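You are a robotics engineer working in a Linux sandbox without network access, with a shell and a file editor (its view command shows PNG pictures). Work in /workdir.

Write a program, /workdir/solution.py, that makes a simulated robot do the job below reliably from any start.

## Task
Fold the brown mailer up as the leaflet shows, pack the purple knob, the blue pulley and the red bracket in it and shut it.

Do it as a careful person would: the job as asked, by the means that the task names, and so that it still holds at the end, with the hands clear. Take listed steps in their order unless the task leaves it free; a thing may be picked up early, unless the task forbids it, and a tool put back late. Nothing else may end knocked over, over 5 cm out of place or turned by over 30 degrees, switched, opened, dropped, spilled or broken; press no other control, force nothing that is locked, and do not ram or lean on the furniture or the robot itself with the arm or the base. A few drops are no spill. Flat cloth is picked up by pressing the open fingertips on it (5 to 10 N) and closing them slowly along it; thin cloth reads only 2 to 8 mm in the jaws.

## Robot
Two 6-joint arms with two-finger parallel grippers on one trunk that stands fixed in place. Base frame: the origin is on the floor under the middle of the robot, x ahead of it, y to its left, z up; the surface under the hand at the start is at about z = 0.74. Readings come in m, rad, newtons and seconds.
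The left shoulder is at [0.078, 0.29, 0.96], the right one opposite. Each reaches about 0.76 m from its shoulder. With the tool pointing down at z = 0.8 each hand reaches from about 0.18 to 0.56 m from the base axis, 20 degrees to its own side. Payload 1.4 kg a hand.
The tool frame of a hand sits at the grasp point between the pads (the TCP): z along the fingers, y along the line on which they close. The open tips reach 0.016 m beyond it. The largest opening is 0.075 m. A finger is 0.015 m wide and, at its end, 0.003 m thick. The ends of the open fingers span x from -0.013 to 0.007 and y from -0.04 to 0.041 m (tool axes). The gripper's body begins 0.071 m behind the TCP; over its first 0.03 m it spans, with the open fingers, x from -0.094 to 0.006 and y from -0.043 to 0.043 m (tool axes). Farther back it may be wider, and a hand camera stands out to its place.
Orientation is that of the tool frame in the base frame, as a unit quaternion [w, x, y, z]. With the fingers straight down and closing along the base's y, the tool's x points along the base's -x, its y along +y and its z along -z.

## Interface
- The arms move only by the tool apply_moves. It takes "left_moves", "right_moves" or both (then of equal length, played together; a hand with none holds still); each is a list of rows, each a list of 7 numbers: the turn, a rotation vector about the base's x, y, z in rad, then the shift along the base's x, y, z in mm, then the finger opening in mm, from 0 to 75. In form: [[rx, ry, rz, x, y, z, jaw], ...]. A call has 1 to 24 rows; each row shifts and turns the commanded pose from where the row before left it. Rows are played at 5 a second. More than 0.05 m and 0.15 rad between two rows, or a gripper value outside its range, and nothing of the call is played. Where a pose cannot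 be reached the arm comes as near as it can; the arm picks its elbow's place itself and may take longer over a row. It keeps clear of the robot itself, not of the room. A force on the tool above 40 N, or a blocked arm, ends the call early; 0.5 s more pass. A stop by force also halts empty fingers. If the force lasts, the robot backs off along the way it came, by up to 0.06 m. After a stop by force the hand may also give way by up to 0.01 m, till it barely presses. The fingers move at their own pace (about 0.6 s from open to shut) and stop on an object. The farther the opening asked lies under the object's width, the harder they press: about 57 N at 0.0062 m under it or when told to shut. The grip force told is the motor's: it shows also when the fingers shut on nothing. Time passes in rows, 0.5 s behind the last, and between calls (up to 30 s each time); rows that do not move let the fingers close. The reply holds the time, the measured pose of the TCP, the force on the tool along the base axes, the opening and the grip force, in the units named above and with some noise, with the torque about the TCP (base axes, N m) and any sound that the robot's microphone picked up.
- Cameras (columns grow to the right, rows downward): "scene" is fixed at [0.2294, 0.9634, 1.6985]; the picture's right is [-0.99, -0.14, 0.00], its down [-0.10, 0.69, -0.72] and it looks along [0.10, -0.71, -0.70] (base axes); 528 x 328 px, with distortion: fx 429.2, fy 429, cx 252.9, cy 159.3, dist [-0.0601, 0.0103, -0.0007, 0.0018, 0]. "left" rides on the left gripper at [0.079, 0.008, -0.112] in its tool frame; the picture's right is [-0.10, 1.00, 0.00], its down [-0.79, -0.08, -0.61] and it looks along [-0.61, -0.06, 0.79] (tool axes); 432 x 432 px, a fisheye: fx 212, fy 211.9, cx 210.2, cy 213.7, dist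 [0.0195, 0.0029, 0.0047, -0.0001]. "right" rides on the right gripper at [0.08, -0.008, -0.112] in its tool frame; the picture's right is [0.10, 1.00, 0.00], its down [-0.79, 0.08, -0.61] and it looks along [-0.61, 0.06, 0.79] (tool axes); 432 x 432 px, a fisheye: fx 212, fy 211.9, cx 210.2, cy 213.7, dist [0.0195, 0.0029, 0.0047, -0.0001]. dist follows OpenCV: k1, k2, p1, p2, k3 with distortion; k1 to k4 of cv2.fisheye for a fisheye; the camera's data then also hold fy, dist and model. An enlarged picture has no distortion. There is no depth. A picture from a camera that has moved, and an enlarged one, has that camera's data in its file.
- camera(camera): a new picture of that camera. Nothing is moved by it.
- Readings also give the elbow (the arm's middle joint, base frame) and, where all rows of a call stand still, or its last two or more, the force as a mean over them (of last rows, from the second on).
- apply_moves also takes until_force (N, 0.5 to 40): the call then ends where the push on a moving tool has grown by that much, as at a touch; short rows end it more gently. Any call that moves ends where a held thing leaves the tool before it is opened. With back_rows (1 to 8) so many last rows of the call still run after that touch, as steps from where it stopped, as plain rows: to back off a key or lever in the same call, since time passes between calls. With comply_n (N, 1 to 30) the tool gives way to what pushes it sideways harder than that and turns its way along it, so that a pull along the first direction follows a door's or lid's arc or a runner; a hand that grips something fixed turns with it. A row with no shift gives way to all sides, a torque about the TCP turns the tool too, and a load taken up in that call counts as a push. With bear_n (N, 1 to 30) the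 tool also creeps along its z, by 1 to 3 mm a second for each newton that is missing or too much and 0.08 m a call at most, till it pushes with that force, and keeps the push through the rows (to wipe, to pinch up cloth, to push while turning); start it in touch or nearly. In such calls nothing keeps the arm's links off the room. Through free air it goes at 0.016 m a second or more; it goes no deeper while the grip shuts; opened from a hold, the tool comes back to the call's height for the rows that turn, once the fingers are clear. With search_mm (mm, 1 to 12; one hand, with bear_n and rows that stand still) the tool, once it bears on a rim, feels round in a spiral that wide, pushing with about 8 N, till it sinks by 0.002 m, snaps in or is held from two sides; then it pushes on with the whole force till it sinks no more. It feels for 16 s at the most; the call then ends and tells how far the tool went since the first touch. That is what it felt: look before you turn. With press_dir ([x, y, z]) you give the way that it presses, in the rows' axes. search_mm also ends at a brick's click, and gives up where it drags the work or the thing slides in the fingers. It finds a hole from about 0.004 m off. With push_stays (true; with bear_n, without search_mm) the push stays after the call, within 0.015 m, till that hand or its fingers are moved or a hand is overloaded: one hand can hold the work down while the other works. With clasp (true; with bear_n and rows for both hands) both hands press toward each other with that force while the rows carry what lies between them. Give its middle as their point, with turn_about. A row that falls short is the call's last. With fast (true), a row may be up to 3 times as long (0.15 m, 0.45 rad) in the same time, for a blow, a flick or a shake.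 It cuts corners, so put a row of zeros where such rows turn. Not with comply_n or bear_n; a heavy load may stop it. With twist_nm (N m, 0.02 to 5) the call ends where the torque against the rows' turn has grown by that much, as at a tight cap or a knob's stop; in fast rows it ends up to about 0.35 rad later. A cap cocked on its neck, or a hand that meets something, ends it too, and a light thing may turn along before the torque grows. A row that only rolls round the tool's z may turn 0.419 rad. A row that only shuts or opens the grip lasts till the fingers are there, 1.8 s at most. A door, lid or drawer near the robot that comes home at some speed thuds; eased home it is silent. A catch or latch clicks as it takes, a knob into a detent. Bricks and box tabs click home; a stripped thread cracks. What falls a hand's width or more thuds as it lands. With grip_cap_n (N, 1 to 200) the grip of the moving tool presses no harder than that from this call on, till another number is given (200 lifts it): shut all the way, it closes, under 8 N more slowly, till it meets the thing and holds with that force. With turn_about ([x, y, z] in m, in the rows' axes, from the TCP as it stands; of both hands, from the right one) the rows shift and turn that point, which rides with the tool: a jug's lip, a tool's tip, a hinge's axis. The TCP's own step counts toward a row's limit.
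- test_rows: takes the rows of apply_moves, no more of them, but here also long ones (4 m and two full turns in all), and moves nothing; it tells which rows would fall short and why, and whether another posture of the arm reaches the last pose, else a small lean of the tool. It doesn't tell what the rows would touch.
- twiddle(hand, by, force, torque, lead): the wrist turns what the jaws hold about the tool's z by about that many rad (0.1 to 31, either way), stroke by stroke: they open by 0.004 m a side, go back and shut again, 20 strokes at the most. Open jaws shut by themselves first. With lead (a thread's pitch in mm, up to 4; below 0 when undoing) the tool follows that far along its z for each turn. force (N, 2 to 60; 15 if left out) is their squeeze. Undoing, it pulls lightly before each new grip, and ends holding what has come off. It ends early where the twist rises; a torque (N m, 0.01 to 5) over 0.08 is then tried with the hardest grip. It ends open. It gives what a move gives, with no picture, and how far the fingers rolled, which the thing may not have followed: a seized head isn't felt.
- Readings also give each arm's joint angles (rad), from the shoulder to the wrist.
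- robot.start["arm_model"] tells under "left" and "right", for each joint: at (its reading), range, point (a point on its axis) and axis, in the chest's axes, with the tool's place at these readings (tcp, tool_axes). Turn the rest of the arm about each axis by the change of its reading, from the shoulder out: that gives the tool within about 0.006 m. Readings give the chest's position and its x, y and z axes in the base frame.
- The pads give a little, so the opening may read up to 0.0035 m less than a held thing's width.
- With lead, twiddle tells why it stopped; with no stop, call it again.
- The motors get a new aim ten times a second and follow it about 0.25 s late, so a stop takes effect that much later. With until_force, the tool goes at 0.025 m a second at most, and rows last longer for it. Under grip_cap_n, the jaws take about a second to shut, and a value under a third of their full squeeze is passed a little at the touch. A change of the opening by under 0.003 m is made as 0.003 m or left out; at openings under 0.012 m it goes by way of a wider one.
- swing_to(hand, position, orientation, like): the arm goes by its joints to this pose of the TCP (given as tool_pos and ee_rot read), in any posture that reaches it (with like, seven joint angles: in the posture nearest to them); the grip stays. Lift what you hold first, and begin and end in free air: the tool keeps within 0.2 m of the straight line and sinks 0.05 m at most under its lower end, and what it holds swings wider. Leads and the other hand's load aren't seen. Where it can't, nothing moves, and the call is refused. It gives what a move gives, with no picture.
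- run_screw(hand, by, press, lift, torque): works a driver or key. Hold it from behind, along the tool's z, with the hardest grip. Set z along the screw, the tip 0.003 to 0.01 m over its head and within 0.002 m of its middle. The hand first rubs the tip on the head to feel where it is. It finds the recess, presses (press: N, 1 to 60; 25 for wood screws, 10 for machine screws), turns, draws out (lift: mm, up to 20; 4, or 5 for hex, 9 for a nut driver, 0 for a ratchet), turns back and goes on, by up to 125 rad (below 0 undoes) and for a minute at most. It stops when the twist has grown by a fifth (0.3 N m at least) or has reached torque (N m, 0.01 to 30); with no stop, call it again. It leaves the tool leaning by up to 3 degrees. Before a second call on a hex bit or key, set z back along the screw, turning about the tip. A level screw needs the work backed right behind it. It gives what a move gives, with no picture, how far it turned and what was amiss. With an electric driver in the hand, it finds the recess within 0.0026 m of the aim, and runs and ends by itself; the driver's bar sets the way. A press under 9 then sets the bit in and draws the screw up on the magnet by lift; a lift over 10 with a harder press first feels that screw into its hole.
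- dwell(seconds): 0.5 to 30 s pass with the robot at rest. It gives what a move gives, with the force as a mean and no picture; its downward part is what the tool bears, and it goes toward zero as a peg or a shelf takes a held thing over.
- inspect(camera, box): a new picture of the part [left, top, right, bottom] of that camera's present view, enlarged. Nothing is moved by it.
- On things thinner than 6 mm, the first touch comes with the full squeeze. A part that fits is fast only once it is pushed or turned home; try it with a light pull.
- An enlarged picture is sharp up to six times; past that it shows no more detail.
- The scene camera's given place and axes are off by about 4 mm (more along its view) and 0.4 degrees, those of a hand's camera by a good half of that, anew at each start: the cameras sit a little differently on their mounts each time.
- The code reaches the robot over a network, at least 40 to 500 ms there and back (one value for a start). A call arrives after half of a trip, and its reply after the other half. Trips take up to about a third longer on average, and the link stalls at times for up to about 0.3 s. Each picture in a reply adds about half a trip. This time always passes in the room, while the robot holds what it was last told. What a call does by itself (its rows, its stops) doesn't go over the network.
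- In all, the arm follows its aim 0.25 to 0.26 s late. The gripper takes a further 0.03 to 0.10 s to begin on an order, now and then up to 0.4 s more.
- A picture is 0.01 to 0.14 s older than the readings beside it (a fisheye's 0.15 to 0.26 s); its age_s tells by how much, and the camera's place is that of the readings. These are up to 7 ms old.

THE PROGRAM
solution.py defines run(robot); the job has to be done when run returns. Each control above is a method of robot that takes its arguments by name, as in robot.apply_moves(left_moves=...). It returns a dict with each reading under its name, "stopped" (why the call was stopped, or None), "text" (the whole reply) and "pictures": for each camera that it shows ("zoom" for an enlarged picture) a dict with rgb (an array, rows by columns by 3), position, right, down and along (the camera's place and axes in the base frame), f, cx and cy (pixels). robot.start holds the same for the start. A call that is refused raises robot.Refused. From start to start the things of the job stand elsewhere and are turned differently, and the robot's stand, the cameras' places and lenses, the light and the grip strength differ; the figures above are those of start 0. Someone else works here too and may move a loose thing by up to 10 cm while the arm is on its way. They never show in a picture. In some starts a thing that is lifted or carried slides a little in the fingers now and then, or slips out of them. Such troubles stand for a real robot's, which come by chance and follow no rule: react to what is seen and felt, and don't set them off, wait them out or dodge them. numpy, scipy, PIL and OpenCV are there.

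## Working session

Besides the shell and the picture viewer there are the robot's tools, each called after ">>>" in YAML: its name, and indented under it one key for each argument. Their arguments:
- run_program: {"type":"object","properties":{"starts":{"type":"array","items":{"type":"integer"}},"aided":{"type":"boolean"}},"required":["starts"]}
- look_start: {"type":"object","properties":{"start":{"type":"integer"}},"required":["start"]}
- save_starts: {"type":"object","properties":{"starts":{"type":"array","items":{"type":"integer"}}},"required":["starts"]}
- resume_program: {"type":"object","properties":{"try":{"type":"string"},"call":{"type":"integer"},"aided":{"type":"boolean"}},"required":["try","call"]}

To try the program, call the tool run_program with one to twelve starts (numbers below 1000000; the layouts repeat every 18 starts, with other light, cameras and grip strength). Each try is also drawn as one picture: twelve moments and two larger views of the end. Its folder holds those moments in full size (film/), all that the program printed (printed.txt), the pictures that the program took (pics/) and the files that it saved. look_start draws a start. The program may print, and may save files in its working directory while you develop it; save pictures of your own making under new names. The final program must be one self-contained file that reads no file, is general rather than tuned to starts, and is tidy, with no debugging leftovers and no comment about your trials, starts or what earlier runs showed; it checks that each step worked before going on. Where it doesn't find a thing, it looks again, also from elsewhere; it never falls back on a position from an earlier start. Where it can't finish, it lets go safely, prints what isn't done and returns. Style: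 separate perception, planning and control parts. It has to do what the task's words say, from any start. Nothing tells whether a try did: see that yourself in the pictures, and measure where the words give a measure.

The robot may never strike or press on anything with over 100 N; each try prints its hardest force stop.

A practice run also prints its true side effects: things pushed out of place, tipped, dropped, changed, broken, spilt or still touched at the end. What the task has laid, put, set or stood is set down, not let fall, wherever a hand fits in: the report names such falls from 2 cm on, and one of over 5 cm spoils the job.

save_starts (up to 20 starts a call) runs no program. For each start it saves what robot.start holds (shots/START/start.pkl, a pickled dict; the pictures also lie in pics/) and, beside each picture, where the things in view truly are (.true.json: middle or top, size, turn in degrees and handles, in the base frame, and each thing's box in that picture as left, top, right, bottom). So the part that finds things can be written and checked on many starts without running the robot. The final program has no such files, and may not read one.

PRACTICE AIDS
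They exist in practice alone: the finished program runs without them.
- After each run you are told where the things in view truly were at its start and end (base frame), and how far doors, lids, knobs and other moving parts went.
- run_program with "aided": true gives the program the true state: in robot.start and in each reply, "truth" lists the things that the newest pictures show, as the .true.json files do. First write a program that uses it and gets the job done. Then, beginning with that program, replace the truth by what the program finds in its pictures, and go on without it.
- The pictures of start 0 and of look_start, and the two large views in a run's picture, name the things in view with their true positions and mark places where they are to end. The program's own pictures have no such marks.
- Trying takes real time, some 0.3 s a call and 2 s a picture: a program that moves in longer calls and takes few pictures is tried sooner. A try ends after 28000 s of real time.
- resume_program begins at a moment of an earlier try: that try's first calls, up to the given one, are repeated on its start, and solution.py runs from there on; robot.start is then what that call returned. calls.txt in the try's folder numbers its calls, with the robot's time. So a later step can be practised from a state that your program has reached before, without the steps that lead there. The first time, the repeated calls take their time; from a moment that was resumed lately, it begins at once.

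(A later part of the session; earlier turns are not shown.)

```bash
cd /workdir; ls; ls dev; wc -l dev/*.py; cat solution.py
```

```text
dev
pics
runs
shots
solution.py
start0
view
__pycache__
armov.py
body.py
cal1.py
cal2.py
ctl.py
dry.py
fast.py
geo.py
grip.py
mont.py
montage.py
mv.py
opt.py
ov.py
plot.py
pnp.py
rect0.py
st2.py
steps.py
topv.py
tri.py
    8 dev/armov.py
   22 dev/body.py
   19 dev/cal1.py
   21 dev/cal2.py
  202 dev/ctl.py
    5 dev/dry.py
   85 dev/fast.py
  141 dev/geo.py
   16 dev/grip.py
    7 dev/mont.py
   18 dev/montage.py
  170 dev/mv.py
   28 dev/opt.py
   18 dev/ov.py
   10 dev/plot.py
   46 dev/pnp.py
   20 dev/rect0.py
   31 dev/st2.py
  173 dev/steps.py
   13 dev/topv.py
   25 dev/tri.py
 1078 total
import sys; sys.path.insert(0,'/workdir/dev')
from st2 import *
def run(robot):
    C=Mv.load(robot,38,42); g=Wing(C,'left',179.9); g.dv=4.6; back_rest(C,g); front3(C)
```

```bash
cd /workdir; cat dev/geo.py; cat dev/mv.py
```

```text
import numpy as np, cv2
from scipy.spatial.transform import Rotation as Rot
np.set_printoptions(precision=3,suppress=True,linewidth=200)
TABLE=740.0
THICK=2.8
def rotv(v): return Rot.from_rotvec(np.asarray(v,float)).as_matrix()
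def vec(R): return Rot.from_matrix(R).as_rotvec()
def rx(d): return rotv([np.radians(d),0,0])
def ry(d): return rotv([0,np.radians(d),0])
def rz(d): return rotv([0,0,np.radians(d)])
def pose(R=None,p=(0,0,0)):
    T=np.eye(4)
    if R is not None: T[:3,:3]=R
    T[:3,3]=p
    return T
def inv(T): return pose(T[:3,:3].T,-T[:3,:3].T@T[:3,3])
def app(T,P): return np.asarray(P,float)@T[:3,:3].T+T[:3,3]
def unit(v):
    v=np.asarray(v,float); return v/np.linalg.norm(v,axis=-1,keepdims=True)
def about(p,axis,ang):
    R=rotv(np.asarray(axis,float)*ang); p=np.asarray(p,float); return pose(R,p-R@p)
def quat(q): return Rot.from_quat([q[1],q[2],q[3],q[0]]).as_matrix()
def tool_read(r,h): return pose(quat(r[h+'_ee_rot']),1000*np.array(r[h+'_tool_pos']))

class Cam:
    def __init__(s,p):
        s.rgb=p['rgb']; s.f=np.array([p['f'],p.get('fy',p['f'])]); s.c=np.array([p['cx'],p['cy']])
        s.model=p.get('model','pin'); s.dist=np.array(p.get('dist',[0]*5),float)
        R=np.stack([p['right'],p['down'],p['along']],1); u,_,v=np.linalg.svd(R)
        s.T=pose(u@v,1000*np.array(p['position']))
    def proj_cam(s,X):
        X=np.asarray(X,float); k=s.dist
        if s.model=='fisheye':
            r=np.maximum(np.hypot(X[...,0],X[...,1]),1e-9); t=np.arctan2(r,X[...,2]); t2=t*t
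            d=t*(1+t2*(k[0]+t2*(k[1]+t2*(k[2]+t2*k[3]))))
            xy=X[...,:2]*(d/r)[...,None]
        else:
            xy=X[...,:2]/np.maximum(X[...,2:],1e-6)
            if s.model=='radial':
                x,y=xy[...,0],xy[...,1]; r2=x*x+y*y; g=1+r2*(k[0]+r2*(k[1]+r2*k[4]))
                xy=np.stack([x*g+2*k[2]*x*y+k[3]*(r2+2*x*x),y*g+k[2]*(r2+2*y*y)+2*k[3]*x*y],-1)
        return xy*s.f+s.c
    def proj(s,P,T=None): return s.proj_cam(app(inv(s.T if T is None else T),P))
    def rays(s,px):
        xy=(np.asarray(px,float)-s.c)/s.f; k=s.dist
        if s.model=='fisheye':
            d=np.maximum(np.linalg.norm(xy,axis=-1),1e-9); t=d.copy()
            for _ in range(8):
                t2=t*t; t=d/(1+t2*(k[0]+t2*(k[1]+t2*(k[2]+t2*k[3]))))
            return np.concatenate([xy*(np.sin(t)/d)[...,None],np.cos(t)[...,None]],-1)
        g=xy.copy()
        for _ in range(6):
            X=np.concatenate([g,np.ones(g.shape[:-1]+(1,))],-1)
            g=g+xy-(s.proj_cam(X)-s.c)/s.f
        return unit(np.concatenate([g,np.ones(g.shape[:-1]+(1,))],-1))
    def on_plane(s,px,z,T=None):
        T=s.T if T is None else T
        d=s.rays(px)@T[:3,:3].T
        return T[:3,3]+d*((z-T[2,3])/d[...,2])[...,None]

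# panels: name -> (parent, hinge point, hinge axis, outline)
def _panels():
    P={}
    notch=[(-120+10.5*np.sin(a),10.5*np.cos(a)) for a in np.linspace(0,np.pi,7)]
    P['floor']=(None,None,None,[(-61.5,-98.2),(61.5,-98.2),(61.5,98.2),(-61.5,98.2)])
    P['front']=('floor',(-61.5,0),(0,1),[(-61.5,-95.3),(-61.5,95.3),(-120,95.3)]+notch+[(-120,-95.3)])
    P['back']=('floor',(61.5,0),(0,-1),[(61.5,-95.3),(119.2,-95.3),(119.2,95.3),(61.5,95.3)])
    P['lid']=('back',(119,0),(0,-1),[(119.2,-87.3),(238.6,-87.3),(238.6,87.3),(119.2,87.3)])
    arc=[(269+22*np.sin(a),-60.7-22*np.cos(a)) for a in np.linspace(0,np.pi/2,5)]
    P['tuck']=('lid',(238.6,0),(0,-1),[(238.6,-82.7)]+arc+[(u,-v) for u,v in arc[::-1]]+[(238.6,82.7)])
    for n,s in (('L',1),('R',-1)):
        m=lambda pts:[(u,s*v) for u,v in (pts if s>0 else pts[::-1])]
        ear=[(64.8,95),(117.3,95),(115.3,127.8),(101.7,152.5),(68.7,152.5),(64.8,148.5)]
        P['bear'+n]=('back',(0,s*95),(s,0),m(ear))
        P['fear'+n]=('front',(0,s*95),(s,0),m([(-u-0.3,v) for u,v in ear[::-1]]))
        P['outer'+n]=('floor',(0,s*98.3),(s,0),m([(-61.5,98.2),(61.5,98.2),(63,103.5),(63,156.4),(-63,156.4),(-63,103.5)]))
        P['top'+n]=('outer'+n,(0,s*156.4),(s,0),m([(-58.7,156.4),(58.7,156.4),(58.7,163),(-58.7,163)]))
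        P['inner'+n]=('top'+n,(0,s*163),(s,0),m([(-58.7,163),(58.7,163),(56,219),(44,219),(42,222.3),(22.7,222.3),(21,219),(-21,219),(-22.7,222.3),(-42,222.3),(-44,219),(-56,219)]))
        P['wing'+n]=('lid',(0,s*87),(s,0),m([(122,87.3),(231.7,87.3),(215,136),(172.7,136),(157.7,128.5),(144.3,120),(134.3,112),(127.7,103.5),(123.7,95)]))
    return {k:(a,b,c,np.array(d,float)) for k,(a,b,c,d) in P.items()}
PANELS=_panels()
TRUE={'front':'front wall','back':'back wall','lid':'lid','tuck':'tuck flap'}
for n,w in (('L','left'),('R','right')):
    TRUE.update({'bear'+n:w+' back ear','fear'+n:w+' front ear','outer'+n:w+' outer wall','top'+n:w+' wall top','inner'+n:w+' inner wall','wing'+n:w+' lid wing'})
def panel_poses(ang):
    """box frame: origin on the table under the floor's middle; panels lie z=0..THICK"""
    T={}
    for k,(par,p,ax,_) in PANELS.items():
        T[k]=np.eye(4) if par is None else T[par]@about([p[0],p[1],THICK/2],[ax[0],ax[1],0],np.radians(ang.get(k,0)))
    return T
def truth_box(things):
    for t in things:
        if t['name']=='brown mailer':
            yaw=(t['yaw']+90+90)%180-90
            return pose(rz(yaw),[1000*t['centre'][0],1000*t['centre'][1],TABLE])
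def outline_samples(step=6):
    pts=[];nrm=[]
    polys=[p[3].astype('f4') for p in PANELS.values()]
    for k,(_,_,_,poly) in PANELS.items():
        for a,b in zip(poly,np.roll(poly,-1,0)):
            L=np.linalg.norm(b-a)
            if L<8: continue
            d=(b-a)/L; n=np.array([d[1],-d[0]]); m=max(1,int((L-4)/step))
            for t in (np.arange(m)+.5)/m:
                p=a+d*(2+t*(L-4))
                if all(cv2.pointPolygonTest(q,tuple(map(float,p+n*o)),False)<0 for q in polys for o in (2,5,9)):
                    pts.append([*p,THICK]);nrm.append([*n,0])
    return np.array(pts),np.array(nrm)

class Kin:
    def __init__(s,model,chest=(0,0,960)):
        idx=[0,1,3,4,5,6]; s.idx=idx
        s.q0=np.array(model['at'])[idx]; s.rng=np.array(model['range'])[idx]
        s.pt=1000*np.array(model['point'])[idx]+chest; s.ax=unit(np.array(model['axis'])[idx])
        R=np.array(model['tool_axes']).T; u,_,v=np.linalg.svd(R)
        s.T0=pose(u@v,1000*np.array(model['tcp'])+chest)
    def chain(s,q):
        T=np.eye(4); pts=[];axs=[]
        for i in range(6):
            pts.append(app(T,s.pt[i])); axs.append(T[:3,:3]@s.ax[i])
            T=T@about(s.pt[i],s.ax[i],q[i]-s.q0[i])
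        return T@s.T0,np.array(pts),np.array(axs)
    def fk(s,q): return s.chain(q)[0]
    def jac(s,q):
        T,p,a=s.chain(q)
        return T,np.concatenate([np.cross(a,T[:3,3]-p),a],1).T
    def ik(s,T,q=None,it=40,rng=None,at=(0,0,16.)):
        """nearest joints; at a limit the point `at` is kept and the turn gives way. Returns q, mm short, degrees short"""
        q=(s.q0 if q is None else np.array(q)).copy(); rng=s.rng if rng is None else rng; q=np.clip(q,*rng.T)
        W=np.array([1,1,1,25,25,25.]); goal=app(T,at)
        for _ in range(it):
            F,p,a=s.chain(q); tip=app(F,at); J=np.concatenate([np.cross(a,tip-p),a],1).T*W[:,None]
            e=np.r_[goal-tip,vec(T[:3,:3]@F[:3,:3].T)]*W; free=np.ones(6,bool)
            for _ in range(3):
                dq=np.zeros(6); A=J[:,free]; dq[free]=np.linalg.solve(A.T@A+2*np.eye(free.sum()),A.T@e)
                hit=((q<=rng[:,0]+1e-9)&(dq<0))|((q>=rng[:,1]-1e-9)&(dq>0))
                if not hit.any(): break
                free&=~hit
            if np.abs(dq).max()<2e-5: break
            q=np.clip(q+dq*min(1,0.25/np.abs(dq).max()),*rng.T)
        return q,(np.linalg.norm(e[:3]),np.degrees(np.linalg.norm(e[3:])/25))
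from geo import *
from pnp import *
from body import *
from ctl import Arm, lerp, nsteps, DOWN, HANDS, SIDE, TIP, poly_dist
from scipy.spatial import cKDTree
import pickle,time,os
from collections import namedtuple
OTHER={'left':'right','right':'left'}
STIFF=np.array([80,80,80,10,10,10.])
Aim=namedtuple('Aim','T jaw push step')
def attitude(yaw,lean=(0,0)):
    return rotv(np.radians([-lean[1],lean[0],0]))@rz(yaw)@DOWN
def low_corner(R,jaw):
    return min((R@[x,y,TIP])[2] for x in(-7,4) for y in(-jaw/2-2.5,jaw/2+2.5))
def aim(B,s,p,yaw=0,lean=(0,0),jaw=0,finger=0,push=(0,0,0),step=30):
    """p: fingertip in the box frame as the left hand sees it (s=-1 mirrors); z is that of the tip's lowest corner"""
    m=np.array([1,s,1]); R=attitude(s*yaw,(lean[0],s*lean[1])); f=s*finger
    at=np.array([-1.5,f*jaw/2,TIP]); ys=(at[1],at[1]+2.5*f) if f else (-jaw/2-2.5,jaw/2+2.5)
    t=np.array(p,float)*m-R@at; t[2]=p[2]-min((R@[x,y,TIP])[2] for x in(-7,4) for y in ys)
    return Aim(B@pose(R,t),jaw,B[:3,:3]@(np.array(push,float)*m),step)
class Mv:
    def __init__(s,robot):
        s.robot=robot; s.start=s.r=robot.start; s.arm={h:Arm(robot.start,h) for h in HANDS}; s.calls=0; s.truth={}; s.seen(robot.start); s.npic=0; s.pic=robot.start['pictures']['left']; s.fix()
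    def fix(s):
        for a in s.arm.values():
            if not hasattr(a,'push'): a.push=np.zeros(3)
        if not hasattr(s,'ang'): s.ang={}
        if not hasattr(s,'fresh'): s.fresh=[]
    def __getstate__(s):
        d={k:v for k,v in s.__dict__.items() if k not in('robot','start','trace')}; d['r']={k:v for k,v in s.r.items() if k!='pictures'}; return d
    def auto(s):
        if s.robot: os.makedirs('ck',exist_ok=True); pickle.dump(s,open(f'ck/{s.calls}.pkl','wb'))
    @staticmethod
    def load(robot,run,call=None):
        import glob
        d=glob.glob(f'/workdir/runs/{run:03d}_*')[0]
        o=pickle.load(open(f'{d}/ck/{call}.pkl' if call else f'{d}/ck_cal.pkl','rb')); s=Mv.__new__(Mv); s.__dict__.update(o.__dict__); s.robot=robot or None; s.fix(); return s
    def log(s,*a):
        if s.robot:
            with open('log.txt','a') as f: print(f"[{s.calls} t{s.r.get('t',0):.0f}]",*a,file=f)
    def seen(s,r):
        if 'truth' in r: s.fresh=[]
        for t in r.get('truth',[]): s.truth[t['name']]=t; s.fresh.append(t['name'])
    def angles(s):
        A={k:round(s.truth['brown mailer '+v]['now']) for k,v in TRUE.items() if 'brown mailer '+v in s.fresh}
        if 'brown mailer' in s.fresh:
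            I=inv(truth_box([s.truth['brown mailer']]))
            for k,kids,sg in (('back',('lid','bearL','bearR'),1),('front',('fearL','fearR'),-1)):
                for c in kids:
                    if k not in A and c in A: p=app(I,1000*np.array(s.truth['brown mailer '+TRUE[c]]['pivot'])); A[k]=round(np.degrees(np.arctan2(p[2]-1.4,sg*p[0]-61.5)))
        return A
    def call(s,name,**kw):
        if s.robot is None:
            s.calls+=1
            for a in s.arm.values(): a.q=a.qg.copy()
            return dict(s.r,pictures={c:s.pic for c in ('left','right','scene','zoom')},stopped=None)
        r=getattr(s.robot,name)(**kw); s.calls+=1; s.seen(r)
        if 't' in r:
            s.r=r
            for h,a in s.arm.items(): a.q=a.kin.ik(tool_read(r,h),np.array(r[h+'_joint angles'])[a.kin.idx])[0]
            extra={k:v for k,v in r.items() if k not in('stopped','text','t','truth','pictures','chest position','chest axes') and not k.startswith(('left_','right_')) and 'joints allow' not in k and 'so far' not in k}
            if r['stopped'] or extra: s.log('!!',r['stopped'] or '',extra)
            if r['stopped'] and 'now the measured' in r['stopped']:
                for h,a in s.arm.items():
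                    if h+'_moves' in kw: a.cmd=tool_read(r,h); a.qg=a.q.copy(); a.goal=a.true(); a.push=np.zeros(3)
        s.auto()
        return r
    def rows(s,h,aims):
        a=s.arm[h]; A=Aim(a.goal,a.jaw,a.push,0); out=[]
        for b in aims:
            n=max(nsteps(A.T,b.T,b.step,0.11),int(np.ceil(np.linalg.norm(b.push-A.push)/6)),int(np.ceil(abs(b.jaw-A.jaw)/25)))
            for t in np.arange(1,n+1)/n: out.append((lerp(A.T,b.T,t),A.jaw+(b.jaw-A.jaw)*t,A.push+(b.push-A.push)*t))
            A=b
        return out
    def move(s,aims,tag='',wait=0,ang={},**opt):
        paths={h:s.rows(h,v) for h,v in aims.items()}
        n=max(len(p) for p in paths.values())+wait; rows={}; Q={}
        for h,p in paths.items():
            a=s.arm[h]; p=p+[p[-1]]*(n-len(p)); rows[h]=[]; ref=a.qg.copy(); q=a.qg; worst=(1,None); Q[h]=[]
            for T,jaw,push in p:
                q,e=a.solve(T,q); Q[h].append((q,jaw))
                if e[0]>3: raise RuntimeError(f'IK short {h} {e} {np.degrees(q)} {T[:3,3]}')
                if e[1]>worst[0]: worst=(round(e[1]),np.round(np.degrees(q)))
                d=q-ref; mv=np.abs(d)>np.radians(0.12); a.dir=np.where(mv,np.sign(d),a.dir*0.8); ref=np.where(mv,q,ref)
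                F,pt,ax=a.kin.chain(q); bias=np.cross(ax,app(F,[0,0,TIP])-pt)@push/1000/STIFF
                C=a.kin.fk(np.clip(q+a.lag*a.dir+bias,*a.kin.rng.T))
                turn=vec(C[:3,:3]@a.cmd[:3,:3].T); sh=C[:3,3]-a.cmd[:3,3]
                k=min(1,0.148/max(np.linalg.norm(turn),1e-9),49.5/max(np.linalg.norm(sh),1e-9)); turn*=k; sh*=k
                a.cmd=pose(rotv(turn)@a.cmd[:3,:3],a.cmd[:3,3]+sh)
                rows[h].append([*map(float,turn),*map(float,sh),float(jaw)])
            a.goal,a.jaw,a.push=p[-1]; a.qg=q
            if worst[0]>1: s.log('IK lean',h,worst) if s.robot else print('   IK lean',h,worst)
        if s.robot is None: s.clear(tag,Q,n,ang)
        s.ang={**s.ang,**ang}
        for k in range(0,n,24):
            if s.robot and any(np.any(a.push) for a in s.arm.values()):
                t=s.call('test_rows',**{h+'_moves':v[k:k+24] for h,v in rows.items()})['text']
                if 'fall short' in t: s.log('TEST',tag,t); raise RuntimeError(t)
            r=s.call('apply_moves',**{h+'_moves':v[k:k+24] for h,v in rows.items()},**opt)
            if 'out of reach' in r['text']: raise RuntimeError('out of reach')
            if r['stopped']: break
        if tag and s.robot: s.status(tag,*aims)
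        return r
    def cloud(s,h,q,jaw):
        a=s.arm[h]; H=hand_points(jaw); A=app(a.base,arm_points(a.kin,q+a.off(q)))
        return np.concatenate([app(a.true(q),H),A]),np.r_[H[:,2],np.full(len(A),-300)]
    def clear(s,tag,Q,n,ang):
        from fast import Hand,report,brief
        m={}; old=dict(s.ang)
        for i in sorted(set(range(0,n,2))|{n-1}):
            A={**old,**{k:old.get(k,0)+(v-old.get(k,0))*(i+1)/n for k,v in ang.items()}}
            HS=[Hand(h,s.arm[h].true(q),jaw) for h in HANDS for q,jaw in [Q[h][i] if h in Q else (s.arm[h].qg,s.arm[h].jaw)]]
            B=s.B@about([-61.5,0,THICK/2],[0,-1,0],np.radians(A.get('pitch',0))); A['front']=A.get('front',0)
            for k,v in report(B,A,HS,touch=getattr(s,'touch',())).items():
                if v<m.get(k,(1e9,))[0] and not(k[1]=='.' and {'l':'left','r':'right'}[k[0]] not in Q and '/' not in k): m[k]=(v,i)
        if tag in os.environ.get('V','').split(',') and tag:
            s.ang=A; s.render(tag,{H.h:H.points() for H in HS})
        best={}
        for k,(v,i) in sorted(m.items(),key=lambda t:t[1][0]):
            g=k[:2]+k.split('/')[-1] if '/' in k else k[:2] if k[:2]=='hh' else k
            if v<(16 if k[:2]=='hh' else 6 if 'joint' in k else 10): best.setdefault(g,f'{k}:{v:.0f}@{i}')
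        if best or os.environ.get('Q'): print(f'{tag or "-"} n{n}',*best.values(),*[np.round(np.degrees(Q[h][-1][0])).astype(int).tolist() for h in Q if os.environ.get('Q')])
    def dwell(s,t,tag=''):
        s.call('dwell',seconds=t)
        if tag and s.robot: s.status(tag)
    def err(s,h):
        a=s.arm[h]; return app(a.true(),[0,0,TIP])-app(a.goal,[0,0,TIP])
    def level(s,h,z=0):
        """the lowest fingertip corner rests at height z over the table"""
        if s.robot is None: return
        a=s.arm[h]; T=a.true(); d=T[2,3]+low_corner(T[:3,:3],a.jaw)-TABLE-z
        a.x=a.x.copy(); a.x[8]-=d; a.apply(a.x); a.goal=a.true(a.qg); s.log('level',h,round(d,1)); s.auto()
    def status(s,tag,*hs):
        f=lambda v:','.join(f'{x:.0f}' for x in v); R=s.B[:3,:3].T
        o=' '.join(f"{h[0]}:e({f(R@s.err(h))}) F({f(R@s.r[h+'_wrist_force'])})"+(f" r({f(R@np.degrees(vec(s.arm[h].true()[:3,:3]@s.arm[h].goal[:3,:3].T)))})" if np.degrees(np.linalg.norm(vec(s.arm[h].true()[:3,:3]@s.arm[h].goal[:3,:3].T)))>2 else '')+(f" w{1000*s.r[h+'_grip_width']:.1f}" if abs(1000*s.r[h+'_grip_width']-s.arm[h].jaw)>1.5 else '') for h in hs)
        t=s.truth['brown mailer']; b=inv(s.B)@truth_box([t]); A=s.angles(); old=s.__dict__.setdefault('shown',{})
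        ch={k:v for k,v in A.items() if abs(v-old.get(k,0))>1}; old.update(ch)
        s.log(tag,o,' '.join(f'{k}={v}' for k,v in ch.items()),f"box({f(b[:2,3])},{np.degrees(vec(b[:3,:3])[2]):.0f})",f"tilt{t['tilt']}" if t['tilt'] else '')
    def locate(s):
        if s.robot: s.B=truth_box([s.truth['brown mailer']]); s.auto()
    def look(s,h): return Cam(s.call('camera',camera=h)['pictures'][h])
    def snap(s,name,at=(0,0,30),half=55):
        if s.robot is None: return
        x,y=s.scene.proj(app(s.B,at)); x=np.clip(x,half*1.5,528-half*1.5); y=np.clip(y,half,328-half)
        p=s.call('inspect',camera='scene',box=[int(x-half*1.5),int(y-half),int(x+half*1.5),int(y+half)])['pictures']['zoom']
        s.npic+=1; im=p['rgb'][:,:,::-1].copy(); cv2.putText(im,f'{s.calls} {name}',(4,16),0,0.55,(0,255,255),1,cv2.LINE_AA); cv2.imwrite(f's_{s.npic:03d}_{name}.png',im)
    def peek(s,name,h,at=None,half=45):
        """enlarged hand picture round a box-frame point (default: that hand's tip)"""
        if s.robot is None: return
        a=s.arm[h]; P=app(a.true(),[0,0,TIP]) if at is None else app(s.B,at); cam=Cam(s.pic)
        x,y=np.clip(cam.proj(P,a.true()@a.mount),[half*1.5,half],[432-half*1.5,432-half])
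        p=s.call('inspect',camera=h,box=[int(x-half*1.5),int(y-half),int(x+half*1.5),int(y+half)])['pictures']['zoom']
        s.npic+=1; im=p['rgb'][:,:,::-1].copy(); im=(255*(im/255)**0.7).astype(np.uint8); cv2.putText(im,f'{s.calls} {name}',(4,16),0,0.55,(0,255,255),1,cv2.LINE_AA); cv2.imwrite(f's_{s.npic:03d}_{name}.png',im)
    def shot(s,name,h):
        if s.robot is None: return
        p=s.call('camera',camera=h)['pictures'][h]; s.npic+=1; im=(255*(p['rgb'][::-1,::-1,::-1]/255)**0.8).astype(np.uint8).copy()
        cv2.putText(im,f'{s.calls} {name} {h}',(4,16),0,0.55,(0,255,255),1,cv2.LINE_AA); cv2.imwrite(f's_{s.npic:03d}_{name}.png',im)
        a=s.arm[h]; pickle.dump(dict(pic=p,cam=a.true()@a.mount,B=s.B,truth=dict(s.truth),fresh=s.fresh,hands={k:(b.true(),b.jaw) for k,b in s.arm.items()},h=h),open(f'v_{s.npic:03d}_{name}.pkl','wb'))
    def render(s,tag,cl,views=((180,5),(270,5),(180,89)),size=400):
        PT=panel_poses({**s.ang,**getattr(s,'show',{})}); ims=[]
        for az,el in views:
            V=np.array([[0,1,0],[0,0,-1],[-1,0,0]])@ry(el)@rz(-az); im=np.full((size,size,3),255,np.uint8); sc=size/640
            pr=lambda P:(P-[0,0,130 if el<45 else 0])@V.T*sc+[size/2,size/2,0]
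            Qs=[pr(app(PT[k],np.c_[v[3],np.full(len(v[3]),THICK/2)])) for k,v in PANELS.items()]
            for Q in Qs: cv2.fillPoly(im,[np.int32(Q[:,:2])],(170,205,230))
            for Q in Qs: cv2.polylines(im,[np.int32(Q[:,:2])],True,(30,60,110),1)
            for h,P in cl.items():
                for p in pr(app(inv(s.B),P)): cv2.circle(im,(int(p[0]),int(p[1])),0,(0,0,200) if h=='left' else (200,0,0),1)
            cv2.putText(im,tag,(4,16),0,0.5,(0,0,0),1); ims.append(im)
        s.pics=getattr(s,'pics',[])+[np.hstack(ims)]; cv2.imwrite('/workdir/view/a.png',np.vstack(s.pics))
```

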